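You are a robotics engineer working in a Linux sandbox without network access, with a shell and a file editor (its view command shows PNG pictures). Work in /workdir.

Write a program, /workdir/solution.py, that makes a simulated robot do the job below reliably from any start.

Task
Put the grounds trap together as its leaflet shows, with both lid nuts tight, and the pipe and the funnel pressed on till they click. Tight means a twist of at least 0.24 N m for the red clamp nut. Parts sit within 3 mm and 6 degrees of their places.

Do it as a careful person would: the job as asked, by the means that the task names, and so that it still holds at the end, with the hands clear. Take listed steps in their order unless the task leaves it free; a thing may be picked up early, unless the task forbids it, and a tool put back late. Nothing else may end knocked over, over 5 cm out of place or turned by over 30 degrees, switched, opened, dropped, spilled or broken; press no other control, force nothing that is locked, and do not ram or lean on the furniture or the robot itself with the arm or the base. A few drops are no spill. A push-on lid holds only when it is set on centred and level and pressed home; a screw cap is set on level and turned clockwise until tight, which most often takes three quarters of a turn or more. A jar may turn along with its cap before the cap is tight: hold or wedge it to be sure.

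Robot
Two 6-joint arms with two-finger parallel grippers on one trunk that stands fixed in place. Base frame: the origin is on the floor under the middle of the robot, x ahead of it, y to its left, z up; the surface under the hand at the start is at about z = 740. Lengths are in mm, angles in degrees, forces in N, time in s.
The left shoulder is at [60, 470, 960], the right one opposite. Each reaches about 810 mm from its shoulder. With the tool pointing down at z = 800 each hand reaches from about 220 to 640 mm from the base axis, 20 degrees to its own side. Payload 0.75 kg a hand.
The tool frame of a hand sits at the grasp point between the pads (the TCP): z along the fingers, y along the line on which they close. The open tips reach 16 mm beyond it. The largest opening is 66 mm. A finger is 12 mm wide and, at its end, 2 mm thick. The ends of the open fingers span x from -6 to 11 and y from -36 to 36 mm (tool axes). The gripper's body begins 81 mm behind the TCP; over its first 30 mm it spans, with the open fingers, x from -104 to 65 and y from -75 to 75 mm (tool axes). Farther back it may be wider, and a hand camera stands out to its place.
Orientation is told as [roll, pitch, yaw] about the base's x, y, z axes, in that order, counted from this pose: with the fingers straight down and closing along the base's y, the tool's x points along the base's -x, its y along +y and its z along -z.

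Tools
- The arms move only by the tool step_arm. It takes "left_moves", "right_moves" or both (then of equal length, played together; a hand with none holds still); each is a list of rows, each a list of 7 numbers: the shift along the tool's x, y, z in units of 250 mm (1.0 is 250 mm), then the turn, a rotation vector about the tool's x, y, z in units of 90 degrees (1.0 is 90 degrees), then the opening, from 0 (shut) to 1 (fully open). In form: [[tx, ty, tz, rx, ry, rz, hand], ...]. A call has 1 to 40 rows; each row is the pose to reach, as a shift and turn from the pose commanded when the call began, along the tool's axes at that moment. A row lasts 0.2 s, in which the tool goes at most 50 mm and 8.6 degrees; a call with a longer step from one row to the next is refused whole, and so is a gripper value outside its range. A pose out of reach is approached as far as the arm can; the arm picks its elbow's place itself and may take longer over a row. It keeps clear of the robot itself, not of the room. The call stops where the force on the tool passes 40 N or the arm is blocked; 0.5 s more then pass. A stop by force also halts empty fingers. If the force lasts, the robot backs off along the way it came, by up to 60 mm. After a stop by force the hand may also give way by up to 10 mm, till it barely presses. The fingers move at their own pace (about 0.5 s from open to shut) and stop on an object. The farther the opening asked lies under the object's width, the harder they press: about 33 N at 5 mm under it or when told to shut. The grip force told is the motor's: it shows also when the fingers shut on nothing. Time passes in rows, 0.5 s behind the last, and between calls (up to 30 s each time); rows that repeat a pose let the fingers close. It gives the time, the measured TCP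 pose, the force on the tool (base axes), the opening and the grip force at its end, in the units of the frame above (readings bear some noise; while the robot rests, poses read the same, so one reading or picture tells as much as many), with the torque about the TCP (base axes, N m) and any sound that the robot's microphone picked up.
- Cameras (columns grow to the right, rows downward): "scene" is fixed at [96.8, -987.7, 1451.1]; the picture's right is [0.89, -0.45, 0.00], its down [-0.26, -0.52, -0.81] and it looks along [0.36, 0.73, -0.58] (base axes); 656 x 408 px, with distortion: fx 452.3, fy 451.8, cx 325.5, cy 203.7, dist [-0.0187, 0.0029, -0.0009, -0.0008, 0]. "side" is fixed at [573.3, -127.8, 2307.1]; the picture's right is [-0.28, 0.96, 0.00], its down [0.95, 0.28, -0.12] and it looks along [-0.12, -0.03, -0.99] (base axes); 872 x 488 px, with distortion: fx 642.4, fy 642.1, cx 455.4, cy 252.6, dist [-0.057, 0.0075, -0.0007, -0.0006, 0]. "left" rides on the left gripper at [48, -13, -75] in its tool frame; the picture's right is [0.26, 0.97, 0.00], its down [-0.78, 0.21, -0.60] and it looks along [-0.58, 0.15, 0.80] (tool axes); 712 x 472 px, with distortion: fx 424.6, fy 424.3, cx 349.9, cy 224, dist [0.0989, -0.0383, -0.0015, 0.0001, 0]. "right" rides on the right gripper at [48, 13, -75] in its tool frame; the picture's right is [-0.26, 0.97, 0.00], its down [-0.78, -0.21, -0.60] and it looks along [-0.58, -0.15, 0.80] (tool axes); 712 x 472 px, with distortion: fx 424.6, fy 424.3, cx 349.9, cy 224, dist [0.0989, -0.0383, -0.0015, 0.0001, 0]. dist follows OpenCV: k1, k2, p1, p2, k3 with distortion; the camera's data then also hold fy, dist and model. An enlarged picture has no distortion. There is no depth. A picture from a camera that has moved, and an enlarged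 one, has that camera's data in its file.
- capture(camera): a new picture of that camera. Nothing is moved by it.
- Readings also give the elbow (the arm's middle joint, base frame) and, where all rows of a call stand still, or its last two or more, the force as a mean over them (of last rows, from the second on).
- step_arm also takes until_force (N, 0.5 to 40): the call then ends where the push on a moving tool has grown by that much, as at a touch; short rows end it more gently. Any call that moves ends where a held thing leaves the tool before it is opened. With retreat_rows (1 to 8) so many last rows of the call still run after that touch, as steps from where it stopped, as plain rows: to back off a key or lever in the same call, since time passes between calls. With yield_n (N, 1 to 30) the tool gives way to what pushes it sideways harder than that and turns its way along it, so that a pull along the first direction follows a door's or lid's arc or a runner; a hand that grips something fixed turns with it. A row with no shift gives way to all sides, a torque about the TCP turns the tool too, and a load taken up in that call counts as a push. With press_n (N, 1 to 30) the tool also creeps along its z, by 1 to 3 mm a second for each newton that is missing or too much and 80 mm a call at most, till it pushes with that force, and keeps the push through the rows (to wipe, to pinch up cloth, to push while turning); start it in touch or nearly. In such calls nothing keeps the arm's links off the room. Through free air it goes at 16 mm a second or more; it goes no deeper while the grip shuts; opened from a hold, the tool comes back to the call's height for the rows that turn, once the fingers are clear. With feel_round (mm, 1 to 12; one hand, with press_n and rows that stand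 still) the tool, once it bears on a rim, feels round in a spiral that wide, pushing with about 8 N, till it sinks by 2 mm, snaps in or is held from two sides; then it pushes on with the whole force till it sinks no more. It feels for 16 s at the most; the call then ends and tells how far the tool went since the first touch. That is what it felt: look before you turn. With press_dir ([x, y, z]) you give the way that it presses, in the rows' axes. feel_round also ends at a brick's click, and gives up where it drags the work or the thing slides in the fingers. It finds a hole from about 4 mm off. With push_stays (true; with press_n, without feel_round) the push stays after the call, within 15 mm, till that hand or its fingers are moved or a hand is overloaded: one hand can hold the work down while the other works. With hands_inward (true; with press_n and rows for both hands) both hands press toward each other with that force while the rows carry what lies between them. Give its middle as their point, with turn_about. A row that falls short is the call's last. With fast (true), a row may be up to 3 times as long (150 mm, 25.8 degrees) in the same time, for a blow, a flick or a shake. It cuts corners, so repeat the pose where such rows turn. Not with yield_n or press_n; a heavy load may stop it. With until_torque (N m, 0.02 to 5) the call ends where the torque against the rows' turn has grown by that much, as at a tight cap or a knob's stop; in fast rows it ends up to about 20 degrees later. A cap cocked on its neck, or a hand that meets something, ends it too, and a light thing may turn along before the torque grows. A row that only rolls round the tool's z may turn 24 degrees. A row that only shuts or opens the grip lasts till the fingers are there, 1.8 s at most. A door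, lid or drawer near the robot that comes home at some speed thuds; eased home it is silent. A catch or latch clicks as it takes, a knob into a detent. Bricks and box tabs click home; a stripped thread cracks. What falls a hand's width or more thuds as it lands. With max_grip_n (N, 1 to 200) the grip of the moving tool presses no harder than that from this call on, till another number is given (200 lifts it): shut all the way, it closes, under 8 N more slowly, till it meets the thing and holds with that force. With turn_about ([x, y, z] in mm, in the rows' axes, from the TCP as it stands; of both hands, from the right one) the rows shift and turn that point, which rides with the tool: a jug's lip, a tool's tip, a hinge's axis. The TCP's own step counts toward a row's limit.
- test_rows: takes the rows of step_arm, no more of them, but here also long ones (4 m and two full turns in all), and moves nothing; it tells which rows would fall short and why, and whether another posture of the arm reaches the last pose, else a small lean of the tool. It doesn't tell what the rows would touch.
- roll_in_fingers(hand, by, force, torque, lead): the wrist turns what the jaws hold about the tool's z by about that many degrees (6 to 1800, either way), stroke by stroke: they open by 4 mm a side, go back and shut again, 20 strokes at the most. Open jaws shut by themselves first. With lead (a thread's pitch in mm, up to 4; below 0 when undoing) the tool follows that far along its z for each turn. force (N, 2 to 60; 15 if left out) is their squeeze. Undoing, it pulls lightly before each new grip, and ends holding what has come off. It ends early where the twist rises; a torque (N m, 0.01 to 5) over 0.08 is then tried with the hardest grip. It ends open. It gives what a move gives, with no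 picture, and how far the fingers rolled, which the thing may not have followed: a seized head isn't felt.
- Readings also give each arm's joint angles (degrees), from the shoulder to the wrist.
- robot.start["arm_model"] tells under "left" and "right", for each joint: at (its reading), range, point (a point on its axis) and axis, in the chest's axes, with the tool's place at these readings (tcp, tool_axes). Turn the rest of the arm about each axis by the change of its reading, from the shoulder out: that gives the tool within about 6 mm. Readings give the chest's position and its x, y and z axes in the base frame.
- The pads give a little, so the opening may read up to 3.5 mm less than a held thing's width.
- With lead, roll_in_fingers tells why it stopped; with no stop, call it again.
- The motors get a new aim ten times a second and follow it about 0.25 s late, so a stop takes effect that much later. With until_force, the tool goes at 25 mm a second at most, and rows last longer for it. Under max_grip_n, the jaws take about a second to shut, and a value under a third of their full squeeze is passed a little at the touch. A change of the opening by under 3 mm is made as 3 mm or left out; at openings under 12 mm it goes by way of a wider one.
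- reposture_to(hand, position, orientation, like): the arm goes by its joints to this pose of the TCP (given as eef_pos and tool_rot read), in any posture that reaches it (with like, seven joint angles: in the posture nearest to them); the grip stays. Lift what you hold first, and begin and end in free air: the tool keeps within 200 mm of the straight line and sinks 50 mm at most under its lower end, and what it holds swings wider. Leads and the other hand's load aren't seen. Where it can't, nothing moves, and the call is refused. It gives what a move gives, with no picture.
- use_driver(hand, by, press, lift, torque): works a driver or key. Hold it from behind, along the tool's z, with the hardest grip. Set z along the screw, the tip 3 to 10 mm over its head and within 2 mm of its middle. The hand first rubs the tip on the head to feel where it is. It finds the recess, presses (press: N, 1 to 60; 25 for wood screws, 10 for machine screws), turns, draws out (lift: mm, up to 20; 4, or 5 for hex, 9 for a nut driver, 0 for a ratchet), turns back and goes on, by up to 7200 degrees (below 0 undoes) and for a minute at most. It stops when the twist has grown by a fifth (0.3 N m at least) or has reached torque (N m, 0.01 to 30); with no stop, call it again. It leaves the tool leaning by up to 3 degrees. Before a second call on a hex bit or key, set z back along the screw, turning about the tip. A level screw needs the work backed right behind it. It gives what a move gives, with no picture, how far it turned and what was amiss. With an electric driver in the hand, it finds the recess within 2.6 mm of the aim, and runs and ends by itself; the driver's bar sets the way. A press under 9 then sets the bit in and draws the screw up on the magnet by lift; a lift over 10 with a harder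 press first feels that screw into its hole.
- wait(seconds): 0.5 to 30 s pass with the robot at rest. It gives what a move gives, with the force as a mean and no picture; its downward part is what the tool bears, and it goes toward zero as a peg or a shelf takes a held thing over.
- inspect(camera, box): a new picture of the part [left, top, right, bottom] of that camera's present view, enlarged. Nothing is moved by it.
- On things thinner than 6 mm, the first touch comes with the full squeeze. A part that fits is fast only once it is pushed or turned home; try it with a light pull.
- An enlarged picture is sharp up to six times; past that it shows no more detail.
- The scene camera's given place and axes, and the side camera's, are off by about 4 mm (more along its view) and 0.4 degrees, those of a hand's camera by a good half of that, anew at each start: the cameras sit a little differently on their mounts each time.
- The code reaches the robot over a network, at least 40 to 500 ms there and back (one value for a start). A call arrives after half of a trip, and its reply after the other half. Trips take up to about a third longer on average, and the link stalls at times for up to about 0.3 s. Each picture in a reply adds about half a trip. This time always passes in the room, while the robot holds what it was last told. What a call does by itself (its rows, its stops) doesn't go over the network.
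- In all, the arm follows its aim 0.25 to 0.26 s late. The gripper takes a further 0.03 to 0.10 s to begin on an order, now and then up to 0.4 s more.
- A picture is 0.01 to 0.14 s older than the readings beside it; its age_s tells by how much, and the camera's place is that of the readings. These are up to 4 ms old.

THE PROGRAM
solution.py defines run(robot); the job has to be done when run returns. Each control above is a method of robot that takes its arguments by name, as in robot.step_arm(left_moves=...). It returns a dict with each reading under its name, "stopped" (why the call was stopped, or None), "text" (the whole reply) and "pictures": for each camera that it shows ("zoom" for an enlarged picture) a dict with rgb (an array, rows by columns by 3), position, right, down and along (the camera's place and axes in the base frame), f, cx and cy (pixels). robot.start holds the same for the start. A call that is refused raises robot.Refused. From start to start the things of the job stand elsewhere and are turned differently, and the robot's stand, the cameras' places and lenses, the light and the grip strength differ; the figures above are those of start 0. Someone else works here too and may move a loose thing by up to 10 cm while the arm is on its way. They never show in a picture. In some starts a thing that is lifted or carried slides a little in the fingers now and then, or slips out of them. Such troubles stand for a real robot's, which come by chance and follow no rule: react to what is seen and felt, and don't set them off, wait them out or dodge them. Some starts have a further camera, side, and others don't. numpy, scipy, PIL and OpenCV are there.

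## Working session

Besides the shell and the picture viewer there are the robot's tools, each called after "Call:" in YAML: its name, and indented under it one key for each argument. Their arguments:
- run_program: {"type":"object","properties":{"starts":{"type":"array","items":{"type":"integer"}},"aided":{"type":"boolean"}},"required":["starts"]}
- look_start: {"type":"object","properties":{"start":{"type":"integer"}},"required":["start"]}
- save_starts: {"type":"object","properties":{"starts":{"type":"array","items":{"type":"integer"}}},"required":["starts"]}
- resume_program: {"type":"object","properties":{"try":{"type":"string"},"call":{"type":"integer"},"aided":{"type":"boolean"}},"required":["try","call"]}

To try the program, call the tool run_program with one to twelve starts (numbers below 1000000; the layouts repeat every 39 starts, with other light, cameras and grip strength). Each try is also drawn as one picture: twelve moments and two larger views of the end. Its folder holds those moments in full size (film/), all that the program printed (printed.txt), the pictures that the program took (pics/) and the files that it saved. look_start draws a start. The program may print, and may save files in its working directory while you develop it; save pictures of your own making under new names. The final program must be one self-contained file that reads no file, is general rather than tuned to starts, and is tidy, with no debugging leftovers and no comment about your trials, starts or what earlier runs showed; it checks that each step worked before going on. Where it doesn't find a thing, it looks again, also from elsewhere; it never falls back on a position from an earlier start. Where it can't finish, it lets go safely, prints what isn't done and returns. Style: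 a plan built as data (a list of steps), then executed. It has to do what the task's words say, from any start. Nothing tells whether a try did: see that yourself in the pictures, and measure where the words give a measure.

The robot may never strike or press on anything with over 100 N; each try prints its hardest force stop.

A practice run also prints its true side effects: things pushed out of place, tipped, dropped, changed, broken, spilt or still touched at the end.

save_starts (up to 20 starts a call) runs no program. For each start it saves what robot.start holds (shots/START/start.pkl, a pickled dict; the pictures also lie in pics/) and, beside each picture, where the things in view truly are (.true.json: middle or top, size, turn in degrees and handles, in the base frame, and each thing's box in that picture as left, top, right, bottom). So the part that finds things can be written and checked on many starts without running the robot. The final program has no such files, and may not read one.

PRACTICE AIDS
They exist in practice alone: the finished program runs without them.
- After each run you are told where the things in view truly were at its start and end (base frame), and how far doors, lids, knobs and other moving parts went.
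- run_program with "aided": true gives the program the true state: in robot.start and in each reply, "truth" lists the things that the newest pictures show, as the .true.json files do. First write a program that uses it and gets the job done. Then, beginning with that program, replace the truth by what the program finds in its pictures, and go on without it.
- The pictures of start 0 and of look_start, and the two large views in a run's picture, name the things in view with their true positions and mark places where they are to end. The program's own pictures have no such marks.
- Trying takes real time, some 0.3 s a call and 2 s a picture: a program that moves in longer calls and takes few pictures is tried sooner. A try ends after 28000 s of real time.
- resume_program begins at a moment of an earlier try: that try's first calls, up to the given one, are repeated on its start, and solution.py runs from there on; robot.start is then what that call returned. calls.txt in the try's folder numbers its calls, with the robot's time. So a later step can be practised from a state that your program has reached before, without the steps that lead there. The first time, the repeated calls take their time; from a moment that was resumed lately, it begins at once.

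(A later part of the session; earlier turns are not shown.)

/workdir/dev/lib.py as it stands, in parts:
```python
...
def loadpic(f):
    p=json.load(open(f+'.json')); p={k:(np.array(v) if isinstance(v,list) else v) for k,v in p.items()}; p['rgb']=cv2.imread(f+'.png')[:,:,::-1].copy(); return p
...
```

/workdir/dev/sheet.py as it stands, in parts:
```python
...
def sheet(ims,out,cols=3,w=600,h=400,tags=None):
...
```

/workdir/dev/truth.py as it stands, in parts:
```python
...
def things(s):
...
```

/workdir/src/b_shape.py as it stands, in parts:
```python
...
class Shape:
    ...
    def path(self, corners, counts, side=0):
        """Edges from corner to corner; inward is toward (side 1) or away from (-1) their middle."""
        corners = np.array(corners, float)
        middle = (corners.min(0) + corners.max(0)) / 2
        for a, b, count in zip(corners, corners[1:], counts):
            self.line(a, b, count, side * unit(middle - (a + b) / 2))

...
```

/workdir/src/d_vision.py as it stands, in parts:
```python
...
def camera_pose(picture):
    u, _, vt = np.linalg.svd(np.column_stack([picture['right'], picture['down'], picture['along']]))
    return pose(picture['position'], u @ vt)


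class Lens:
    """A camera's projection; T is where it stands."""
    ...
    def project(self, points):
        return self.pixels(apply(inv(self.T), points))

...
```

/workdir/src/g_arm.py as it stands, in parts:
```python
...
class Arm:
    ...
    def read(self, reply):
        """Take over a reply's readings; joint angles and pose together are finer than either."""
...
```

```bash
cd /workdir && cat src/d_vision.py src/e_belief.py
```

```text
# ----------------------------------------------------------------------------------------------
# Pictures, and the edges in them
# ----------------------------------------------------------------------------------------------

def camera_pose(picture):
    u, _, vt = np.linalg.svd(np.column_stack([picture['right'], picture['down'], picture['along']]))
    return pose(picture['position'], u @ vt)


class Lens:
    """A camera's projection; T is where it stands."""

    def __init__(self, picture, T):
        self.T = T
        self.height, self.width = picture['rgb'].shape[:2]
        self.f = np.array([picture['f'], picture.get('fy', picture['f'])], float)
        self.middle = np.array([picture['cx'], picture['cy']], float)
        self.dist = np.asarray(picture.get('dist', np.zeros(5)), float)

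    def eye(self):
        return self.T[:3, 3]

    def pixels(self, local):
        """Pixels of points given in the camera's axes; far outside the picture if not in front."""
        xy = local[..., :2] / np.maximum(local[..., 2:], 1e-3)
        k1, k2, p1, p2, k3 = self.dist
        x, y = xy[..., 0], xy[..., 1]
        r = np.minimum(x * x + y * y, 1.6)
        bent = np.stack([x * k + 2 * p1 * x * y + p2 * (r + 2 * x * x),
                         y * k + 2 * p2 * x * y + p1 * (r + 2 * y * y)], -1)
        return np.clip(bent * self.f + self.middle, -2e4, 2e4)

    def project(self, points):
        return self.pixels(apply(inv(self.T), points))

    def rays(self, pixels):
        flat_pixels = ((np.asarray(pixels, float) - self.middle) / self.f).reshape(-1, 1, 2)
        xy = cv2.undistortPoints(flat_pixels, np.eye(3), self.dist).reshape(-1, 2)
        return unit(np.c_[xy, np.ones(len(xy))] @ self.T[:3, :3].T)

    def on_plane(self, pixels, z):
        rays = self.rays(pixels)
        return self.eye() + rays * ((z - self.eye()[2]) / rays[:, 2:])

    def inside(self, pixels, margin=3):
        return ((pixels >= margin) & (pixels < (self.width - margin, self.height - margin))).all(-1)


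class View(Lens):
    """A picture; locate() gives its camera's present pose and how that depends on the beliefs."""

    BINS = 8
    TONES = np.array([[1, 1, 1], [1.5, -1.5, 0], [0.9, 0.9, -1.8]], np.float32) / 3

    def __init__(self, picture, locate):
        super().__init__(picture, locate()[0])
        self.rgb, self.locate, self.stale = picture['rgb'], locate, False
        self.free = np.ones((self.height, self.width), np.uint8)
        logs = np.log(self.rgb.astype(np.float32) + 25)
        self.tones = cv2.GaussianBlur(cv2.transform(logs, self.TONES), (0, 0), 0.6)
        steps = np.linalg.norm(self.tones[::3, 2:] - self.tones[::3, :-2], axis=2)
        self.grain = max(float(np.median(np.append(steps[steps > 0], 0))) / 2, 0.002)
        self._slopes = {}

    def refresh(self):
        self.T, self.J = self.locate()

    def sample(self, layer, pixels):
        u, v = np.rint(pixels[..., 0]).astype(int), np.rint(pixels[..., 1]).astype(int)
        return layer[np.clip(v, 0, self.height - 1), np.clip(u, 0, self.width - 1)]

    def shows(self, pixels):
        """Whether pixels lie in the picture and not on the robot."""
        return self.inside(pixels) & (self.sample(self.free, pixels) > 0)

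    def blank(self, points, margin):
        """Leave out the convex hull of points (base frame), with a margin in pixels."""
        points = (points[:, None] + points[None]).reshape(-1, 3) / 2
        local = apply(inv(self.T), points)
        if (local[:, 2] > 2).sum() > 2:
            hull = cv2.convexHull(np.rint(self.pixels(local[local[:, 2] > 2])).astype(np.int32))
            cv2.fillConvexPoly(self.free, hull, 0)
            cv2.polylines(self.free, [hull], True, 0, int(2 * min(margin, 100)) + 1)

    def slopes(self, blur):
        """For each edge direction, a map of how clearly such an edge lies within blur pixels."""
        if blur not in self._slopes:
            gx, gy = (cv2.Sobel(self.tones, cv2.CV_32F, *order, scale=1 / 8) for order in ((1, 0), (0, 1)))
            xx, yy, xy = (gx * gx).sum(2), (gy * gy).sum(2), (gx * gy).sum(2)
            a, b = cv2.blur(xx - yy, (3, 3)), cv2.blur(2 * xy, (3, 3))
            power = np.hypot(a, b)
            clear = power / (power + (3 * self.grain + 0.006) ** 2) * cv2.erode(self.free, np.ones((5, 5), np.uint8))
            direction = np.arctan2(b, a)
            disc = cv2.getStructuringElement(cv2.MORPH_ELLIPSE, (2 * blur + 1,) * 2)
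            maps = []
            for k in range(self.BINS):
                agree = np.maximum(np.cos(direction - np.float32(2 * np.pi * k / self.BINS)), 0)
                near = cv2.dilate((clear * agree * agree * agree).astype(np.float32), disc)
                maps.append(cv2.GaussianBlur(near, (0, 0), 0.6 * blur))
            maps = np.array(maps)
            self._slopes[blur] = maps - 0.7 * maps.mean(0)
        return self._slopes[blur]

    def sweep(self, pixels, normals, weights, span, blur):
        """How well edges agree with the picture as they are shifted by up to span steps of blur pixels."""
        maps = self.slopes(blur)
        bins = np.rint(np.arctan2(normals[:, 1], normals[:, 0]) / np.pi * self.BINS).astype(int) % self.BINS
        score = np.zeros((2 * span + 1, 2 * span + 1), np.float32)
        corners = np.rint(pixels).astype(int) - span * blur
        firsts = np.maximum(-(corners // blur), 0)
        for k, (u, v), (i, j), weight in zip(bins, corners.tolist(), firsts.tolist(), weights / weights.sum()):
            window = maps[k, v + j * blur:max(v + 2 * span * blur + 1, 0):blur,
                          u + i * blur:max(u + 2 * span * blur + 1, 0):blur]
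            score[j:j + window.shape[0], i:i + window.shape[1]] += np.float32(weight) * window
        return score

    def crossings(self, pixels, normals, tones, reach, keep=5):
        """Offsets and clarity of the strongest edges on lines through pixels along normals.

        An edge counts less where the picture changes against the expected tone.
        """
        offsets = np.arange(-int(reach) - 2, int(reach) + 3, dtype=float)
        along = np.c_[-normals[:, 1], normals[:, 0]]
        profile = 0
        for side in (-1.5, 0, 1.5):
            at = ((pixels + side * along)[:, None] + offsets[:, None] * normals[:, None]).astype(np.float32)
            profile = profile + cv2.remap(self.tones, at, None, cv2.INTER_CUBIC, borderMode=cv2.BORDER_REPLICATE)
        change = (profile[:, 2:] - profile[:, :-2]) / 6
        slope = np.linalg.norm(change, axis=2)
        left, peak, right = slope[:, :-2], slope[:, 1:-1], slope[:, 2:]
        places = offsets[2:-2] + np.clip(0.5 * (right - left) / np.maximum(2 * peak - left - right, 1e-9), -1, 1)
        clarity = peak ** 2 / (peak ** 2 + (2.5 * self.grain + 0.004) ** 2)
        clarity *= (peak > left) & (peak >= right) & (peak > 1.5 * self.grain)
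        clarity *= self.shows(pixels[:, None] + places[..., None] * normals[:, None])
        clarity *= np.where((change[:, 1:-1] * tones[:, None]).sum(2) < -0.25 * peak, 0.25, 1)
        clarity *= 0.6 + 0.4 * peak / np.maximum(peak.max(1, keepdims=True), 1e-9)
        best = np.argsort(-clarity, axis=1)[:, :keep]
        return np.take_along_axis(places, best, 1), np.take_along_axis(clarity, best, 1)


class Trace:
    """The edges of one body that one view should show, with screens standing in the way."""

    def __init__(self, view, body, screens=()):
        self.view, self.body = view, body
        eye = apply(inv(body.T), view.eye())
        marks = body.shape.edges(eye)
        points, tangents, inward, lengths = marks[:, :3], marks[:, 3:6], marks[:, 6:9], marks[:, 9]
        world = apply(body.T, points)
        pixels = view.project(world)
        index = np.flatnonzero(view.shows(pixels))
        index = index[~body.shape.hides(points[index], eye)]
        for other in screens:
            if other is not body and other.shape.may_hide(other.T, world[index], view.eye()):
                back = inv(other.T)
                index = index[~other.shape.hides(apply(back, world[index]), apply(back, view.eye()), 0.1)]
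        ahead = view.project(apply(body.T, points[index] + 0.1 * tangents[index])) - pixels[index]
        scale = view.f[0] / np.linalg.norm(points[index] - eye, axis=1)
        stretch = np.linalg.norm(ahead, axis=1) / (0.1 * scale)
        good = stretch > 0.15
        index = index[good]
        self.points, self.pixels, self.scale = points[index], pixels[index], scale[good]
        self.normals = unit(np.c_[ahead[good, 1], -ahead[good, 0]])
        self.lengths = np.minimum(lengths[index], 8) * stretch[good]
        self.seen = float(self.lengths.sum())
        self.centre = world[index].mean(0) if len(index) else body.T[:3, 3]
        across = view.project(apply(body.T, self.points + 0.1 * inward[index])) - self.pixels
        self.tones = np.sign(((across * self.normals).sum(1)).round(6))[:, None] * body.shape.tone
        self.noise = np.hypot(0.55, 0.22 * self.scale)

    def flow(self):
        """How the pixels move as the body shifts and turns about centre (points x 2 x 6)."""
        world = apply(self.body.T, self.points)
        here = self.view.project(world)
        shifts = np.stack([self.view.project(world + 0.05 * axis) - here for axis in (X, Y, Z)], 2) / 0.05
        return np.concatenate([shifts, np.radians(np.cross((world - self.centre)[:, None], shifts))], 2)

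    def search(self, reach):
        """Find the picture's edges within reach (mm) of where the shape's edges lie."""
        self.reach = np.clip(reach * self.scale, 3, 60)
        self.offsets, self.clarity = self.view.crossings(self.pixels, self.normals, self.tones, self.reach.max())
        self.levers = np.einsum('ni,nij->nj', self.normals, self.flow())

    def odds(self, narrow):
        """Each point's ways (pixels) to the edges that were found, and the odds that they are its own."""
        moved = ((self.view.project(apply(self.body.T, self.points)) - self.pixels) * self.normals).sum(1)
        ways = self.offsets - moved[:, None]
        width = np.maximum(self.reach * narrow, self.noise)
        return ways, self.clarity * np.exp(-0.5 * (ways / width[:, None]) ** 2)

    def pull(self, narrow):
        """Normal equations for the body's shift and turn as the camera sees them."""
        ways, odds = self.odds(narrow)
        total = odds.sum(1)
        weights = total / (total + 0.15) * self.lengths / 12 / self.noise ** 2
        way = (odds * ways).sum(1) / (total + 1e-9)
        return self.levers.T @ (self.levers * weights[:, None]), self.levers.T @ (weights * way)

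    def match(self):
        """The share of the edges that the picture shows where they should be."""
        return float(self.odds(0.25)[1].max(1) @ self.lengths / self.seen)


# ----------------------------------------------------------------------------------------------
# Beliefs: one Kalman filter over the poses of parts and cameras and the arms' errors
# ----------------------------------------------------------------------------------------------

def twists(point, axes=np.eye(3)):
    """Twists about the base's origin of unit shifts along axes and unit turns about them at point."""
    J = np.zeros((6, 6))
    J[:3, :3] = J[3:, 3:] = axes
    J[:3, 3:] = np.radians(np.cross(point, axes.T)).T
    return J


class Numbers:
    """Some numbers among the beliefs."""

    def __init__(self, beliefs, spread):
        self.value, self.spread = np.zeros(len(spread)), np.array(spread, float)
        beliefs.add(self, spread)

    def nudge(self, step):
        self.value = self.value + step


class Body:
    """A pose among the beliefs: of a fixed camera or a part, which may be in an arm's hand.

    It counts as seen where a view shows at least so many mm of its edges, and enough of them match.
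    """

    least, enough = 40.0, 0.4

    def __init__(self, beliefs, shape=None):
        self.beliefs, self.shape, self.holder, self.pivot = beliefs, shape, None, np.zeros(3)
        self.value = self.T = np.eye(4)
        beliefs.add(self, np.zeros(6))

    def put(self, T, spread, holder=None, pivot=(0, 0, 0)):
        """Start afresh at pose T; spread is the doubt in its shifts and its turns about pivot.

        With a holder, T and spread are in the axes of that arm's tool.
        """
        self.value, self.holder, self.pivot = T, holder, np.array(pivot, float)
        self.beliefs.reset(self, spread)
        self.refresh()

    def nudge(self, step):
        self.value = shifted(turned(self.value, step[3:], apply(self.value, self.pivot)), step[:3])

    def locate(self):
        """The pose in the base frame, and its twist for a change in each of the beliefs."""
        parent, J = self.holder.locate() if self.holder else (np.eye(4), self.beliefs.no_twist())
        T = parent @ self.value
        J[:, self.slot] = twists(apply(T, self.pivot), parent[:3, :3])
        return T, J

    def refresh(self):
        self.T, self.J = self.locate()


class Beliefs:
    """All that is estimated, with its covariance P, and the ways to correct it by pictures."""

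    def __init__(self):
        self.blocks, self.P, self.moved = [], np.zeros((0, 0)), np.zeros(0)
        self.chance = np.random.default_rng(0)

    def add(self, block, spread):
        block.slot = slice(len(self.P), len(self.P) + len(spread))
        self.blocks.append(block)
        self.P, self.moved = np.pad(self.P, (0, len(spread))), np.pad(self.moved, (0, len(spread)))
        self.reset(block, spread)

    def no_twist(self):
        return np.zeros((6, len(self.P)))

    def reset(self, block, spread, keep=0.0):
        """Keep only a share of what ties a block to the others, and add to its doubt."""
        self.P = self.P.copy()
        self.P[block.slot] *= keep
        self.P[:, block.slot] *= keep
        self.P[block.slot, block.slot] += np.diag(np.square(spread))

    def loosen(self, block, spread):
        self.reset(block, spread, 1.0)

    def save(self):
        return self.P, self.moved, [block.value for block in self.blocks]

    def restore(self, saved):
        self.P, self.moved, values = saved
        for block, value in zip(self.blocks, values):
            block.value = value

    @staticmethod
    def relative(J, other, point):
        """Shift and turn, about point, of one thing against another for a change in each belief."""
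        return twists(-point) @ (J - other)

    def doubt(self, body, other, point):
        """Standard deviation of body's shift and turn against other, about point."""
        G = self.relative(body.locate()[1], other.locate()[1], point)
        return np.sqrt(np.maximum(np.diag(G @ self.P @ G.T), 0))

    def _step(self, pulls, origin):
        """One Gauss-Newton step on pulls, with P as the covariance about origin; gives the surprise."""
        rows, Hs, gs = [], [], []
        for trace, (H, g) in pulls:
            sight = trace.centre - trace.view.eye()
            floor = np.diag(np.repeat([0.7, 0.15] if trace.view.stale else [0.12, 0.04], 3) ** 2)
            floor[:3, :3] += np.outer(sight, sight) * 0.002 ** 2
            soften = np.linalg.inv(np.eye(6) + H @ floor)
            rows.append(self.relative(trace.body.J, trace.view.J, trace.centre))
            Hs.append(soften @ H)
            gs.append(soften @ g)
        G, H, done = np.vstack(rows), block_diag(*Hs), self.moved - origin
        PG = self.P @ G.T
        gain = np.linalg.inv(np.eye(len(H)) + H @ G @ PG)
        strain = gain @ (np.concatenate(gs) + H @ G @ done)
        step = PG @ strain - done
        self.moved = self.moved + step
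        for block in self.blocks:
            block.nudge(step[block.slot])
        for item in {item for trace, _ in pulls for item in (trace.view, trace.body)}:
            item.refresh()
        self._gained = PG, gain @ H
        return float(strain @ G @ PG @ strain)

    def _fit(self, pairs, screens, reaches, origin):
        """Lay the bodies' edges on those of the views; gives the last traces and the surprise."""
        traces, surprise = [], 0.0
        for reach in reaches:
            traces = [trace for trace in (Trace(view, body, screens) for view, body in pairs) if trace.seen > 15]
            if not traces:
                return [], 0.0
            for trace in traces:
                trace.search(reach)
            for narrow in (0.6, 0.5, 0.4, 0.33, 0.25, 0.25):
                surprise = self._step([(trace, trace.pull(narrow)) for trace in traces], origin)
        PG, weight = self._gained
        self.P = self.P - PG @ ((weight + weight.T) / 2) @ PG.T
        return traces, surprise

    def _guesses(self, trace, count):
        """Likely shifts and turns of a body in a view, and the reach (mm) that a fit from them needs."""
        G = self.relative(trace.body.J, trace.view.J, trace.centre)
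        cover = G @ self.P @ G.T + 1e-6 * np.eye(6)
        some = np.arange(0, len(trace.points), len(trace.points) // 160 + 1)
        flow, scale = trace.flow()[some], float(np.median(trace.scale))
        slide = flow.mean(0)
        wander = slide @ cover @ slide.T
        bend = np.sqrt(np.einsum('nij,jk,nik->n', flow - slide, cover, flow - slide).mean())
        far = np.sqrt(np.linalg.eigvalsh(wander)[-1])
        if max(far, bend) < max(0.7 * scale, 1.2):
            return [np.zeros(6)], 2.5
        blur = int(np.clip(max(far / 5, bend / 4, scale * 0.7), 1, 8))
        span = int(min(3.2 * far, 220) / blur) + 2
        shifts = np.stack(np.meshgrid(*[np.arange(-span, span + 1) * blur] * 2), -1)
        follow = cover @ slide.T @ np.linalg.inv(wander)
        unlikely = np.einsum('abi,ij,abj->ab', shifts, np.linalg.inv(wander + blur ** 2 * np.eye(2)), shifts)
        shapes = self.chance.multivariate_normal(np.zeros(6), cover, int(np.clip(8 * (bend / blur) ** 2, 1, 60)))
        shapes[0], found = 0, []
        for twist in shapes - shapes @ (follow @ slide).T:
            moved = shifted(turned(trace.body.T, twist[3:], trace.centre), twist[:3])
            pixels = trace.view.project(apply(moved, trace.points[some]))
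            score = trace.view.sweep(pixels, trace.normals[some], trace.lengths[some], span, blur) - 0.006 * unlikely
            for _ in range(count):
                v, u = np.unravel_index(score.argmax(), score.shape)
                found.append((score[v, u], pixels + shifts[v, u] - trace.pixels[some]))
                score[max(v - 2, 0):v + 3, max(u - 2, 0):u + 3] = -np.inf
        ways = []
        for _, way in sorted(found, key=lambda entry: -entry[0]):
            if len(ways) < count and all(np.abs(way - other).mean() > 1.5 * blur for other in ways):
                ways.append(way)
        A = flow.reshape(-1, 6)
        solver = np.linalg.solve(A.T @ A + len(A) * 0.1 * blur ** 2 * np.linalg.inv(cover), A.T)
        return [solver @ way.ravel() for way in ways], float(np.clip(2.5 * blur / scale, 3, 12))

    def lock(self, view, body, screens, count=3):
        """Look for a body in a view, about where it is believed to be; gives the match if found, else 0."""
        for item in (view, body, *screens):
            item.refresh()
        trace = Trace(view, body, screens)
        if trace.seen < body.least:
            return 0.0
        start = best = self.save()
        merit, match = -np.inf, 0.0
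        guesses, reach = self._guesses(trace, count)
        for twist in guesses:
            firm = np.diag([1e2] * 6)
            self._step([(trace, (firm, firm @ twist))], start[1])
            for screen in screens:
                screen.refresh()
            traces, surprise = self._fit([(view, body)], screens, sorted({reach, 2.5, 1.2}, reverse=True), start[1])
            if traces and traces[0].seen >= body.least and surprise < 45:
                share = traces[0].match()
                if share > body.enough and share - 0.004 * surprise > merit:
                    merit, match, best = share - 0.004 * surprise, share, self.save()
            self.restore(start)
            view.refresh()
            body.refresh()
        self.restore(best)
        for item in (view, body, *screens):
            item.refresh()
        return match

    def observe(self, views, bodies, screens):
        """Correct the beliefs by the views; gives the match of each view and body that agree."""
        P, origin = self.P, self.moved
        matches = {(view, body): self.lock(view, body, screens) for body in bodies for view in views}
        matches = {pair: match for pair, match in matches.items() if match}
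        if len(matches) > 1:
            locked, self.P = self.save(), P
            if not self._fit(list(matches), screens, (2, 1.2), origin)[0]:
                self.restore(locked)
        for item in (*views, *screens):
            item.refresh()
        return matches
```

```bash
cd /workdir && cat src/f_kin.py src/g_arm.py; cat /tmp/exp1.py; cat dev/mk.sh dev/lib.py dev/truth.py
```

```text
# ----------------------------------------------------------------------------------------------
# Kinematics: waist, shoulder, elbow, forearm roll, wrist pitch, wrist roll
# ----------------------------------------------------------------------------------------------

class Linkage:
    """One arm's geometry; the left arm's mirrored joints are counted like the right arm's."""

    JOINTS = [0, 1, 3, 4, 5, 6]

    def __init__(self, model, chest):
        points = np.array(model['point'], float)
        side = np.sign(model['axis'][0][2])
        self.signs = np.array([side, 1, 1, side, 1, side])
        self.low, self.high = np.sort(np.array(model['range'])[self.JOINTS] * self.signs[:, None], 1).T
        self.shoulder = points[1] + np.round(chest, -1)
        upper = points[3] - points[1]
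        self.upper, self.fore = norm(upper), norm(points[5] - points[3])
        self.hand = norm(np.array(model['tcp']) - points[5])
        at = self.angles(model['at'])
        ahead = upper @ rot(Z * at[0])[:, 0]
        self.crook = np.degrees(np.arctan2(ahead, upper[2])) - at[1]

    def angles(self, readings):
        return np.array(readings, float)[self.JOINTS] * self.signs

    def chain(self, q):
        """Each joint's axis and a point on it, and the tool's pose."""
        waist = rot(Z * q[0])
        elbow = self.shoulder + self.upper * (waist @ rot(Y * (q[1] + self.crook)))[:, 2]
        forearm = waist @ rot(Y * (q[1] + q[2])) @ rot(Z * q[3])
        wrist = elbow + self.fore * forearm[:, 2]
        tool = forearm @ rot(Y * q[4]) @ rot(Z * q[5])
        axes = np.array([Z, waist[:, 1], waist[:, 1], forearm[:, 2], forearm[:, 1], tool[:, 2]])
        points = np.array([self.shoulder, self.shoulder, elbow, wrist, wrist, wrist])
        return axes, points, pose(wrist + self.hand * tool[:, 2], tool)

    def forward(self, q):
        return self.chain(q)[2]

    def jacobian(self, q):
        """The TCP's shift and the tool's turn (base axes) for a degree in each joint."""
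        axes, points, T = self.chain(q)
        return np.c_[np.radians(np.cross(axes, T[:3, 3] - points)), axes].T

    def loads(self, q):
        """The share of its greatest load by gravity that each joint bears."""
        upper, fore, roll, pitch = np.radians([q[..., 1] + self.crook, q[..., 1] + q[..., 2], q[..., 3], q[..., 4]])
        hand = np.cos(pitch) * np.sin(fore) + np.sin(pitch) * np.cos(roll) * np.cos(fore)
        elbow = np.sin(fore) + 0.2 * hand
        wrist = np.sin(pitch) * np.cos(fore) + np.cos(pitch) * np.cos(roll) * np.sin(fore)
        return np.stack([0 * fore, 0.6 * np.sin(upper) + 0.4 * elbow, elbow,
                         np.sin(pitch) * np.sin(roll) * np.sin(fore), wrist, 0 * fore], -1)

    def inverse(self, T):
        """Joint angles (elbow up, wrist bent down) of one pose or many, and the reach to spare."""
        R = T[..., :3, :3]
        wrist = T[..., :3, 3] - self.hand * R[..., 2] - self.shoulder
        out, span = np.hypot(wrist[..., 0], wrist[..., 1]), np.linalg.norm(wrist, axis=-1)
        waist = np.arctan2(wrist[..., 1], wrist[..., 0])
        bend = np.arccos(np.clip((span ** 2 - self.upper ** 2 - self.fore ** 2) / (2 * self.upper * self.fore), -1, 1))
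        upper = np.arctan2(out, wrist[..., 2]) - np.arctan2(self.fore * np.sin(bend), self.upper + self.fore * np.cos(bend))
        c, s, cf, sf = np.cos(waist), np.sin(waist), np.cos(upper + bend), np.sin(upper + bend)
        forearm = np.stack([np.stack([c * cf, s * cf, -sf], -1), np.stack([-s, c, 0 * c], -1),
                            np.stack([c * sf, s * sf, cf], -1)], -2)
        M = forearm @ R
        crook = np.radians(self.crook)
        q = np.stack([waist, upper - crook, bend + crook, np.arctan2(M[..., 1, 2], M[..., 0, 2]),
                      np.arccos(np.clip(M[..., 2, 2], -1, 1)), np.arctan2(M[..., 2, 1], -M[..., 2, 0])], -1)
        return np.degrees(q), self.upper + self.fore - span


# ----------------------------------------------------------------------------------------------
# An arm: where its hand truly is, and how to bring it to a pose in spite of its soft joints
# ----------------------------------------------------------------------------------------------

OPEN = 66.0


def finger_shape(opening):
    """The outline of both fingers in the tool's axes."""
    shape = Shape((-1, 0, 0))
    for side in (-1, 1):
        y = side * opening / 2
        shape.line((-20.6, y + side * 5.5, -40), (-0.7, y, 15), 20, side * Y)
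        shape.line((-0.7, y, 15), (9.5, y, 15), 6, -Z)
        shape.line((9.0, y + side * 2.4, 15), (18.1, y + side * 21.8, -30), 16, -Z)
    return shape


def finger_hulls(opening):
    """Corners of convex pieces that cover the fingers, in the tool's axes."""
    blade = [(-0.7, 0, 15), (9.5, 0, 15), (9, 2.4, 15), (-26, 7, -55), (22.1, 30.4, -50), (30, 0, -52), (-26, 30, -55)]
    root = [(x, y, z) for x, z in ((34, -55), (30, -49), (-26, -55), (-26, -72), (30, -66)) for y in (1, 23, 45)]
    return [(np.array(corners, float) + Y * opening / 2) * (1, side, 1) for side in (-1, 1) for corners in (blade, root)]


def corners_of(low, high):
    return np.array(list(itertools.product(*zip(low, high))), float)


class Arm:
    """One arm. Joint angles q are as the motors read; poses are where the fingers truly are."""

    ERRORS = [2.2] * 6 + [0, 0.6, 0.6, 0.25, 0.25, 0] + [0.8] * 3 + [0.25] * 3 + [1.2] * 3 + [0.12] * 3
    WOBBLE = [0.45] * 3 + [0.09] * 3

    def __init__(self, robot, name, beliefs):
        start = robot.start
        self.robot, self.name, self.beliefs = robot, name, beliefs
        self.links = Linkage(start['arm_model'][name], start['chest position'])
        self.side = np.sign(self.links.shoulder[1])
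        self.errors, self.wobble = Numbers(beliefs, self.ERRORS), Numbers(beliefs, self.WOBBLE)
        self.q = self.links.angles(start[name + '_joint angles'])
        self.read(start)
        self.commanded, self.in_step = self.links.forward(self.q), False
        self.asked, self.held = OPEN, None
        self.lag, self.play = np.array([0, 0.4, 0, 0, 0, 0]), np.array([0.25, 1.1, 0.4, 0.3, 0.35, 0.3])
        self.lens = Lens(start['pictures'][name], np.eye(4))
        self.mount = self.measure_mount(start['pictures'][name])

    def measure_mount(self, picture):
        """The camera's pose on the tool, from where it sees its own fingers."""
        beliefs = Beliefs()
        camera, fingers = Body(beliefs), Body(beliefs, finger_shape(self.opening))
        camera.put(inv(self.links.forward(self.q)) @ camera_pose(picture), [3.5] * 3 + [0.25] * 3)
        beliefs.lock(View(picture, camera.locate), fingers, ())
        return camera.value

    def read(self, reply):
        """Take over a reply's readings; joint angles and pose together are finer than either."""
        q = self.links.angles(reply[self.name + '_joint angles'])
        turn = Rotation.from_euler('xyz', reply[self.name + '_tool_rot'], degrees=True).as_matrix()
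        miss = np.r_[gap(self.links.forward(q), pose(reply[self.name + '_eef_pos'], turn @ DOWN))]
        J, weights = self.links.jacobian(q), np.repeat([0.15, 0.05], 3) ** -2.0
        q = q + np.linalg.solve(J.T @ (J * weights[:, None]) + np.eye(6) / 0.04 ** 2, J.T @ (weights * miss))
        keep = np.exp(-np.abs(q - self.q).max() / 20)
        self.wobble.value = self.wobble.value * keep
        self.beliefs.reset(self.wobble, self.wobble.spread * np.sqrt(1 - keep ** 2), keep)
        self.q, self.opening = q, reply[self.name + '_opening']
        self.force, self.torque = np.array(reply[self.name + '_force']), np.array(reply[self.name + '_torque'])

    def _corrections(self):
        offsets, sag, tool, base = self.errors.value.reshape(4, 6)
        return (offsets, sag, pose(tool[:3], rot(tool[3:])),
                shifted(turned(np.eye(4), base[3:], self.links.shoulder), base[:3]))

    def locate(self, q=None):
        """The tool's true pose at joint angles q, and its twist for a change in each belief."""
        q = self.q if q is None else q
        offsets, sag, tool, base = self._corrections()
        loads = self.links.loads(q)
        axes, points, T = self.links.chain(q + offsets + sag * loads)
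        T = shifted(turned(base @ T @ tool, self.wobble.value[3:]), self.wobble.value[:3])
        joints, J = np.c_[np.radians(np.cross(points, axes)), axes].T, self.beliefs.no_twist()
        J[:, self.errors.slot] = np.hstack([joints, joints * loads, twists(T[:3, 3], T[:3, :3]), twists(points[0])])
        J[:, self.wobble.slot] = twists(T[:3, 3])
        return T, J

    def tool(self, q=None):
        return self.locate(q)[0]

    def locate_camera(self, q):
        T, J = self.locate(q)
        return T @ self.mount, J

    def joints_for(self, T):
        """Joint angles for one true pose or many, and the reach to spare (below 0: out of reach)."""
        offsets, sag, tool, base = self._corrections()
        T = np.array(T)
        T[..., :3, 3] -= self.wobble.value[:3]
        T[..., :3, :3] = rot(-self.wobble.value[3:]) @ T[..., :3, :3]
        q, spare = self.links.inverse(inv(base) @ T @ inv(tool))
        q = q - offsets - sag * self.links.loads(q - offsets)
        q[..., 5] = wrap(q[..., 5])
        room = np.minimum(q - self.links.low, self.links.high - q).min(-1) - 5
        room = np.minimum(room, np.minimum(q[..., 4] - 15, 110 - np.abs(q[..., 3])))
        return q, np.minimum(np.minimum(spare - 3, 10 * room), 10 * (q[..., 2] - self.links.crook - 9))

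    def outline(self, q=None):
        """Shoulder, elbow, wrist and the back of the gripper, roughly where they truly are."""
        q = self.q if q is None else q
        _, points, T = self.links.chain(q + self.errors.value[:6])
        return np.array([points[0], points[2], points[3], T[:3, 3] - 110 * T[:3, 2]])

import pickle
class Servo(Arm):
    def send(s, aims, **kw):
        poses=[s.links.forward(a) for a in aims]
        for i in range(0,len(poses),40):
            ch=poses[i:i+40]; rows=[]
            for T in ch:
                D=inv(s.commanded)@T; rows.append([float(x) for x in [*(D[:3,3]/250),*(rotvec(D)/90),s.asked/66]])
            s.reply=s.robot.step_arm(**{s.name+'_moves':rows},**kw); s.commanded=ch[-1]; s.read(s.reply)
    def go(s, q, hold=2, relax=1, learn=True):
        q0=s.q; n=int(max(np.abs(q-q0).max()/4,np.abs(q-q0).sum()/5.5,np.abs(q-q0)[:3].sum()/3))+1
        way=np.clip((q-q0)/0.1,-1,1)
        aims=[q0+(q-q0)*(i+1)/n-s.lag+s.play*way for i in range(n)]; aims+=[aims[-1]]*hold+[q-s.lag]*relax
        s.send(aims); e=s.q-q
        s.log.append((q0,q,s.q,s.lag.copy(),s.play.copy(),hold,relax,s.force))
        if learn:
            m=np.abs(way)>=1; s.lag=s.lag+0.35*e*m; s.play=np.clip(s.play-0.25*e*way*m,0,2)
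        return np.r_[gap(s.links.forward(q),s.links.forward(s.q))]
def run(robot):
    np.set_printoptions(precision=1,suppress=True,linewidth=200)
    B=Beliefs(); a=Servo(robot,'right',B); a.log=[]; rng=np.random.default_rng(0); out={}
    J=lambda T:a.links.inverse(T)[0]
    l=Servo(robot,'left',B); l.log=[]; l.go(np.array([20,-30,90,0,110,0.]))
    for k,(p,hold,relax) in enumerate([((400,-200,1000),2,1),((380,-50,1000),2,1),((300,-300,1000),1,1),((380,-50,1000),0,1),((400,-200,1000),2,0)]):
        T=pose(p,DOWN); a.go(J(T),hold,relax); errs=[]
        for i in range(4):
            T=shifted(T,rng.normal(0,6,3)); errs.append([norm(a.go(J(T),hold,relax)[:3]) for _ in range(4)])
        q=a.q; a.read(robot.wait(seconds=3)); print(k,hold,relax,np.array(errs).ravel(),'drift',gap(a.links.forward(q),a.links.forward(a.q))[0])
    out['log']=a.log; pickle.dump(out,open('log.pkl','wb'))
    def rep(tag): print(tag,a.reply['time'],a.reply['stopped'],'pos',a.links.forward(a.q)[:3,3],'err',np.r_[gap(a.commanded,a.links.forward(a.q))],'F',a.force)
    def rel(rows,**kw): a.reply=robot.step_arm(right_moves=rows,**kw); a.read(a.reply)
    a.asked=0; a.go(J(pose((300,-330,1000),DOWN)))
    tb={t['name']:t for t in robot.start['truth']}; p=np.array([260,-300,0.])
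    a.go(J(pose(p+Z*900,DOWN))); a.go(J(pose(p+Z*780,DOWN))); a.go(J(pose(p+Z*780,DOWN))); rep('hover'); print(a.opening,a.lag,a.play)
    rel([[0,0,k*5/250,0,0,0,0] for k in range(1,11)],until_force=8); rep('touch'); print(a.reply['text'][:60],'...',a.reply['text'][-500:],list(a.reply))
    rel([[0,0,0,0,0,0,0]]*3); rep('zero')
    for k in range(3): rel([[0,0,-20/250,0,0,0,0]]*3); rep('up20')
    a.reply=robot.reposture_to(hand='right',position=[260,-300,800],orientation=[0,0,0]); a.read(a.reply); a.commanded=pose((260,-300,800),DOWN); rep('repost'); print(a.reply['text'][-300:])
    a.go(J(pose(p+Z*770,DOWN))); rep('hover')
    for k in range(1,9): a.send([J(pose(p+Z*(770-6*k),DOWN))-a.lag]); rep('push')
    a.go(J(pose(p+Z*762,DOWN)),learn=False); rep('hover')
    rel([[0,0,0,0,0,0,0]]*15,press_n=20); rep('press'); print(a.reply['text'][-400:])
    rel([[0,0,0,0,0,0,0]]*3); rep('zero')
    for k in range(2): rel([[0,0,-20/250,0,0,0,0]]*3); rep('up20')
#!/bin/bash
# usage: mk.sh extra.py [module letters]  -> solution.py
cd /workdir; cat src/*.py > solution.py; for f in "$@"; do cat $f >> solution.py; done; python3 -c "import ast;ast.parse(open('solution.py').read())"
import glob,pickle,json,sys,time
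for _f in sorted(glob.glob('/workdir/src/*.py')):
    exec(compile(open(_f).read(),_f,'exec'),globals())
from sheet import sheet
from truth import things
np.set_printoptions(precision=2,suppress=True,linewidth=190)
def loadpic(f):
    p=json.load(open(f+'.json')); p={k:(np.array(v) if isinstance(v,list) else v) for k,v in p.items()}; p['rgb']=cv2.imread(f+'.png')[:,:,::-1].copy(); return p
def overlay(view,bodies,s=1,crop=None,mask=True,screens=()):
    im=view.rgb[:,:,::-1].copy()
    if mask:
        cs,_=cv2.findContours(1-view.free,cv2.RETR_LIST,cv2.CHAIN_APPROX_NONE); cv2.drawContours(im,cs,-1,(255,0,255),1)
    x0,y0=0,0
    if crop: x0,y0,x1,y1=crop; im=im[y0:y1,x0:x1]
    im=cv2.resize(im,None,fx=s,fy=s,interpolation=cv2.INTER_CUBIC)
    for b in bodies:
        t=Trace(view,b,[*bodies,*screens])
        if len(t.points)<1: continue
        t.search(1.2); m=t.odds(0.25)[1].max(1)
        for p,n,q in zip(t.pixels,t.normals,m):
            c=((p-(x0,y0)+.5)*s-.5); d=np.array([-n[1],n[0]])*2
            cv2.line(im,tuple(np.rint((c-d)*16).astype(int)),tuple(np.rint((c+d)*16).astype(int)),(0,200,0) if q>0.3 else (0,0,255),1,cv2.LINE_AA,4)
    return im
import pickle,json,numpy as np
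def things(s):
    th={}
    for c in ['scene','side','left','right']:
        try: t=json.load(open(f'/workdir/shots/{s}/pics/000_{c}.true.json'))
        except Exception: continue
        for x in t['things']:
            th[(x['name'],tuple(x['centre']))]=x
    out={}
    short={'grounds trap tank':'tank','white baffle':'white','orange baffle':'orange','strainer basket':'basket','trap lid':'lid','white standpipe':'pipe','red clamp nut':'nut','blue inlet funnel':'funnel'}
    for (n,c),x in th.items():
        k=short.get(n,n)
        if k=='nut': k='nut0' if 'nut0' not in out else 'nut1'
        out[k]=x
    return out
```

View /workdir/start0/pics/000_scene.png

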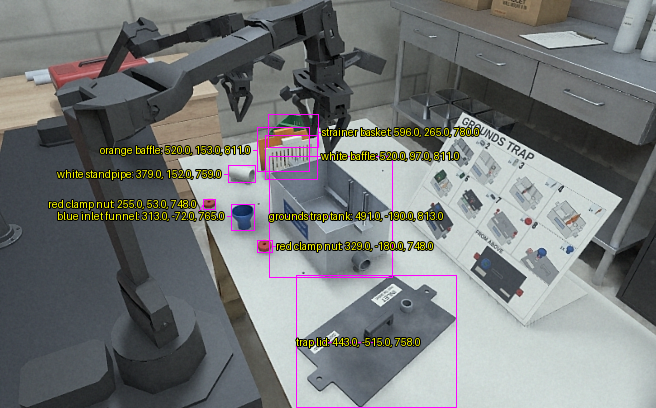

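View /workdir/start0/pics/000_side.png

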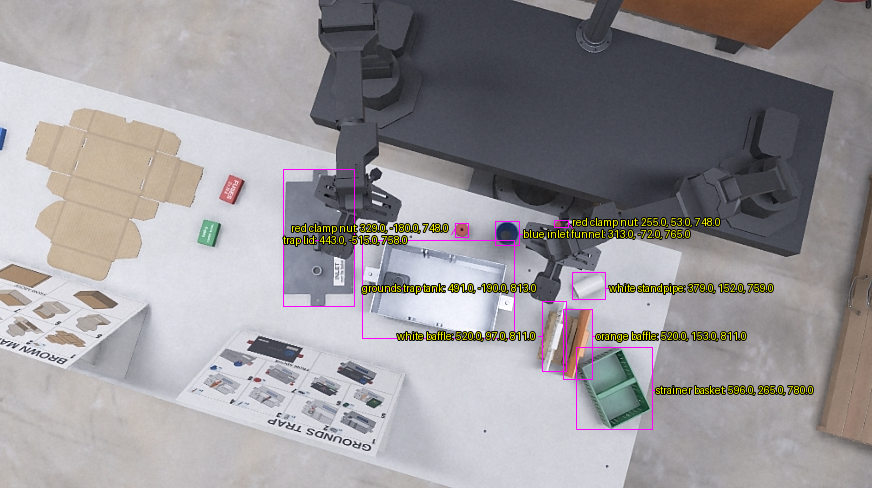

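```bash
cd /workdir && cat dev/t_cal.py dev/sheet.py; ls runs | tail -30; python3 - <<'E'
import sys; sys.path.insert(0,'dev')
from truth import things
for s in range(39):
    t=things(s)
    print(s,' '.join('%s(%d,%d,%d)'%(k[:2] if k[:3]!='nut' else 'n',v['centre'][0],v['centre'][1],v['yaw']) for k,v in sorted(t.items()) if k!='orange'))
E
```

```text
from lib import *
class R: pass
for s in (0,9,22):
    d=pickle.load(open(f'../runs/009_start{s}/cal.pkl','rb')); r=R(); r.start=st=d['start']; t=things(s)['tank']
    B=Beliefs(); arms={h:Arm(r,h,B) for h in ('left','right')}
    tank=Body(B,tank_shape()); tank.put(flat(t['centre'][0]+6,t['centre'][1]-5,740,t['yaw']+2),[10,10,.3,.1,.1,3])
    cams={c:Body(B) for c in ('scene','side')}
    for c in cams: cams[c].put(camera_pose(st['pictures'][c]),[4,4,4,.4,.4,.4])
    for n,c,p in d['zoom']:
        if 'tank' in n: t0=time.time(); m=B.observe([View(p,cams[c].locate)],[tank],[tank]); print(c,np.round(list(m.values()),2),round(time.time()-t0,2),tank.T[:3,3]-[*t['centre'][:2],740],round(yaw_of(tank.T)-t['yaw'],2))
    for h,lg,tool,p,_ in d['hand']:
        a=arms[h]; k=a.links; qq=np.zeros(7); qq[k.JOINTS]=lg[3]*k.signs
        a.read({h+'_joint angles':qq,h+'_eef_pos':tool[:3,3],h+'_tool_rot':Rotation.from_matrix(tool[:3,:3]@DOWN).as_euler('xyz',degrees=True),h+'_opening':66,h+'_force':0,h+'_torque':0})
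        t0=time.time(); v=View(p,partial(a.locate_camera,a.q)); T0=a.tool()
        for hull in finger_hulls(66): v.blank(apply(T0,hull),3)
        before=inv(tank.T)@T0; sd=B.doubt(a,tank,T0[:3,3]); m=B.observe([v],[tank],[tank]); g=gap(before,inv(tank.T)@a.tool())
        print(h[0],np.round(list(m.values()),2),'%.2fs'%(time.time()-t0),'miss %.2f mm %.2f deg'%(norm(g[0]),norm(g[1])),'pred %.2f %.2f'%(norm(sd[:3]),norm(sd[3:])))
    for a in arms.values(): print(a.errors.value,a.mount[:3,3])
    print(tank.T[:3,3]-[*t['centre'][:2],740],round(yaw_of(tank.T)-t['yaw'],2))
import sys,pickle,cv2,numpy as np
def sheet(ims,out,cols=3,w=600,h=400,tags=None):
    o=[]
    for i,im in enumerate(ims):
        s=min(w/im.shape[1],h/im.shape[0]); im=cv2.resize(im,None,fx=s,fy=s,interpolation=cv2.INTER_AREA if s<1 else cv2.INTER_CUBIC)[:h,:w]
        c=np.zeros((h,w,3),np.uint8); c[:im.shape[0],:im.shape[1]]=im
        if tags: cv2.putText(c,str(tags[i]),(5,18),0,0.6,(0,255,255),2)
        o.append(c)
    while len(o)%cols: o.append(o[0]*0)
    cv2.imwrite(out,np.vstack([np.hstack(o[i:i+cols]) for i in range(0,len(o),cols)]))
if __name__=='__main__':
    S=pickle.load(open(sys.argv[1],'rb')); idx=[int(x) for x in sys.argv[4:]] or range(len(S))
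    cols=int(sys.argv[2]); w=int(sys.argv[3])
    sheet([S[i][2]['rgb'][:,:,::-1] for i in idx],'/workdir/v/a.png',cols,w,w*2//3,[f'{i} {S[i][0]}' for i in idx])
003_start0
004_start0
005_start0
006_start0
007_start0
008_start0
008_start1
008_start2
008_start3
008_start4
008_start5
009_start0
009_start22
009_start9
010_start0
0 ba(596,265,-49) fu(313,-72,-119) li(443,-515,-163) n(329,-180,-131) n(255,53,153) pi(379,152,41) ta(491,-190,-86) wh(520,97,-90)
1 ba(302,306,-176) fu(326,-289,172) li(372,-488,-165) n(252,149,-41) n(307,-179,121) pi(284,67,-78) ta(479,-122,-89) wh(470,147,-90)
2 ba(321,461,-92) fu(264,274,59) li(398,-271,9) n(237,-54,-29) n(294,168,-50) pi(254,65,101) ta(438,85,95) wh(470,297,-90)
3 ba(583,407,90) fu(309,111,61) li(445,-341,9) n(255,-8,-144) n(399,-84,-110) pi(334,261,-83) ta(548,100,-8) wh(520,247,-90)
4 ba(303,507,2) fu(232,356,67) li(350,-283,-109) n(207,55,-50) n(269,47,-57) pi(238,177,-5) ta(420,141,-95) wh(420,347,-90)
5 ba(414,221,-15) fu(320,-236,5) fu(390,-810,-6) li(457,-476,-177) n(231,-388,74) n(366,-12,158) pi(362,-150,-151) ta(517,-166,-81) wh(520,47,-90)
6 ba(516,303,75) fu(299,-66,81) li(450,-455,93) n(311,-328,87) n(280,0,-175) pi(400,133,57) ta(472,-83,-90) wh(520,147,-90)
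7 ba(567,325,-96) fu(308,149,105) li(438,-473,32) n(300,-117,-40) n(315,-190,-63) pi(324,327,-41) ta(479,-88,-103) wh(520,147,-90)
8 ba(512,615,-101) fu(317,378,80) li(437,-149,87) n(289,-35,89) n(352,230,-152) pi(238,162,-19) ta(607,292,174) tr(670,-95,-88) wh(520,447,-90)
9 ba(343,469,130) fu(260,222,15) li(381,-326,86) n(285,101,2) n(307,-56,-138) pi(336,333,157) ta(456,85,82) tr(746,-148,-90) wh(470,297,-90)
10 ba(473,566,158) fu(311,409,-8) li(392,-181,-6) n(234,14,144) n(320,-8,24) pi(280,247,62) ta(491,184,-91) wh(470,397,-90)
11 ba(472,614,-108) fu(325,369,-61) li(459,-148,0) n(366,143,-130) n(308,237,-116) pi(318,578,-148) ta(520,240,-81) wh(520,447,-90)
12 ba(462,434,-87) fu(251,260,27) li(386,-226,173) n(315,-10,164) n(221,50,-77) pi(289,111,121) ta(444,78,-91) tr(693,-229,-92) wh(470,297,-90)
13 ba(457,256,-78) fu(253,258,-4) li(383,-489,27) n(240,-76,53) n(287,-240,118) pi(332,100,6) ta(474,-121,-85) wh(470,97,-90)
14 ba(531,578,-84) fu(242,119,-118) li(396,-166,8) n(480,84,-153) n(541,3,26) pi(313,470,-147) ta(579,255,169) wh(470,397,-90)
15 ba(525,455,76) fu(286,189,-153) li(382,-353,-18) n(271,-10,165) n(244,48,1) pi(301,376,-157) ta(433,92,91) tr(717,-266,-94) wh(470,297,-90)
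16 ba(399,500,35) fu(270,99,-165) li(703,-184,113) n(440,-11,-138) n(446,-94,-83) pi(367,40,48) ta(478,276,36) wh(335,330,-45)
17 ba(525,292,-93) fu(246,154,-18) li(422,-478,74) n(241,-100,100) n(315,-99,165) pi(338,216,-167) ta(443,-53,-88) wh(470,147,-90)
18 ba(521,247,-103) fu(309,23,42) li(429,-488,-54) n(318,-133,-167) n(240,-100,148) pi(321,276,34) ta(459,-102,-92) tr(744,-290,-94) wh(520,97,-90)
19 ba(682,288,173) fu(314,330,155) li(435,-460,-112) n(342,37,31) n(301,-169,84) pi(311,-107,-107) ta(519,-68,-100) wh(520,147,-90)
20 ba(491,492,-81) fu(330,172,11) li(488,-258,-74) n(332,313,158) n(305,64,57) pi(323,443,-102) ta(513,125,-88) wh(520,347,-90)
21 ba(312,564,89) fu(322,25,-134) li(361,-233,-105) n(274,227,72) n(207,297,30) pi(320,375,-159) ta(479,196,-89) wh(470,397,-90)
22 ba(476,280,90) fu(302,156,-72) li(386,-441,10) n(289,-155,-52) n(254,-55,-158) pi(235,18,-124) ta(465,-112,-81) wh(470,147,-90)
23 ba(476,560,-72) fu(284,206,-79) li(328,-218,109) n(325,40,166) n(562,-59,-151) pi(261,307,-47) ta(478,183,-93) tr(712,9,-88) wh(470,397,-90)
24 ba(358,281,177) fu(356,-6,4) li(444,-442,-12) n(324,82,107) n(302,-251,-65) pi(298,159,-77) ta(539,-112,-92) wh(520,147,-90)
25 ba(433,540,-87) fu(337,393,-21) li(451,-208,87) n(324,168,-29) n(263,372,-117) pi(264,496,111) ta(469,168,-90) tr(709,-138,-80) wh(470,397,-90)
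26 ba(412,302,87) fu(319,-144,-33) li(427,-464,168) n(355,157,127) n(333,-229,-125) pi(683,278,35) ta(501,-148,-83) wh(520,147,-90)
27 ba(577,368,-66) fu(324,168,-134) li(410,-388,-5) n(254,-7,74) n(268,91,103) pi(353,370,150) ta(466,-63,-91) wh(470,197,-90)
28 ba(502,473,-90) fu(259,172,97) li(391,-270,-156) n(250,250,43) n(223,5,146) pi(342,322,-117) ta(429,82,-102) wh(470,297,-90)
29 ba(481,457,-69) fu(260,27,-82) li(395,-283,0) n(253,311,-33) n(310,-56,-14) pi(310,218,-157) ta(571,124,-2) tr(713,-260,-93) wh(470,297,-90)
30 ba(609,309,66) fu(348,113,-131) li(451,-423,11) n(340,-241,118) n(324,-158,-165) pi(290,311,-14) ta(507,-109,-92) tr(766,-389,-89) wh(520,147,-90)
31 ba(514,369,77) fu(283,285,173) li(387,-279,14) n(255,45,13) n(270,-50,-71) pi(235,127,-117) ta(520,52,0) wh(470,197,-90)
32 ba(409,557,-111) fu(287,246,28) li(381,-241,146) n(248,425,57) n(307,121,65) pi(287,339,4) ta(448,166,-95) wh(470,397,-90)
33 ba(506,312,-77) fu(288,328,93) li(396,-389,8) n(255,-66,-98) n(284,-228,-55) pi(261,-145,125) ta(431,-79,-97) wh(470,147,-90)
34 ba(316,514,-94) fu(262,413,-92) li(341,-229,23) n(249,224,107) n(257,30,156) pi(236,338,150) ta(404,119,-89) tr(690,-117,-93) wh(420,347,-90)
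35 ba(371,479,97) fu(283,248,-88) li(403,-271,7) n(486,-72,171) n(317,-63,-147) pi(277,350,-123) ta(575,114,-174) tr(723,-235,-89) wh(470,297,-90)
36 ba(499,371,-80) fu(347,36,-42) li(434,-374,-4) n(333,-183,109) n(306,-69,102) pi(316,142,41) ta(503,-53,-87) wh(520,197,-90)
37 ba(536,338,-92) fu(244,105,-174) li(407,-445,1) n(305,36,154) n(317,-284,109) pi(324,357,-61) ta(449,-26,-97) wh(470,197,-90)
38 ba(414,367,24) fu(256,-88,-113) li(460,-356,-80) n(275,39,-110) n(343,-128,71) pi(333,179,-143) ta(516,13,2) tr(738,-314,-84) wh(470,197,-90)
```

```bash
cd /workdir/dev && cat > /tmp/p.py <<'E'
from lib import *
import os
ims=[];tags=[]
for s in (0,4,9,22,12,21):
    for c in ('scene','side'):
        f=f'../shots/{s}/pics/000_{c}'
        if not os.path.exists(f+'.png'): continue
        p=loadpic(f); L=Lens(p,camera_pose(p)); im=p['rgb'][:,:,::-1].copy()
        for z,col in ((833,(0,0,255)),(813,(0,255,0))):
            P=np.array([(175,y,z) for y in np.linspace(-640,640,40)]+[(x,640,z) for x in np.linspace(175,-200,10)]+[(x,-640,z) for x in np.linspace(175,-200,10)])
            for u in L.project(P): cv2.circle(im,tuple(np.rint(u).astype(int)),1,col,-1)
        ims.append(im);tags.append(f'{s} {c}')
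sheet(ims[:6],'../v/a.png',2,870,500,tags)
E
python3 -c "import sys;sys.path.insert(0,'.');exec(open('/tmp/p.py').read())"
```

```text
(no output)
```

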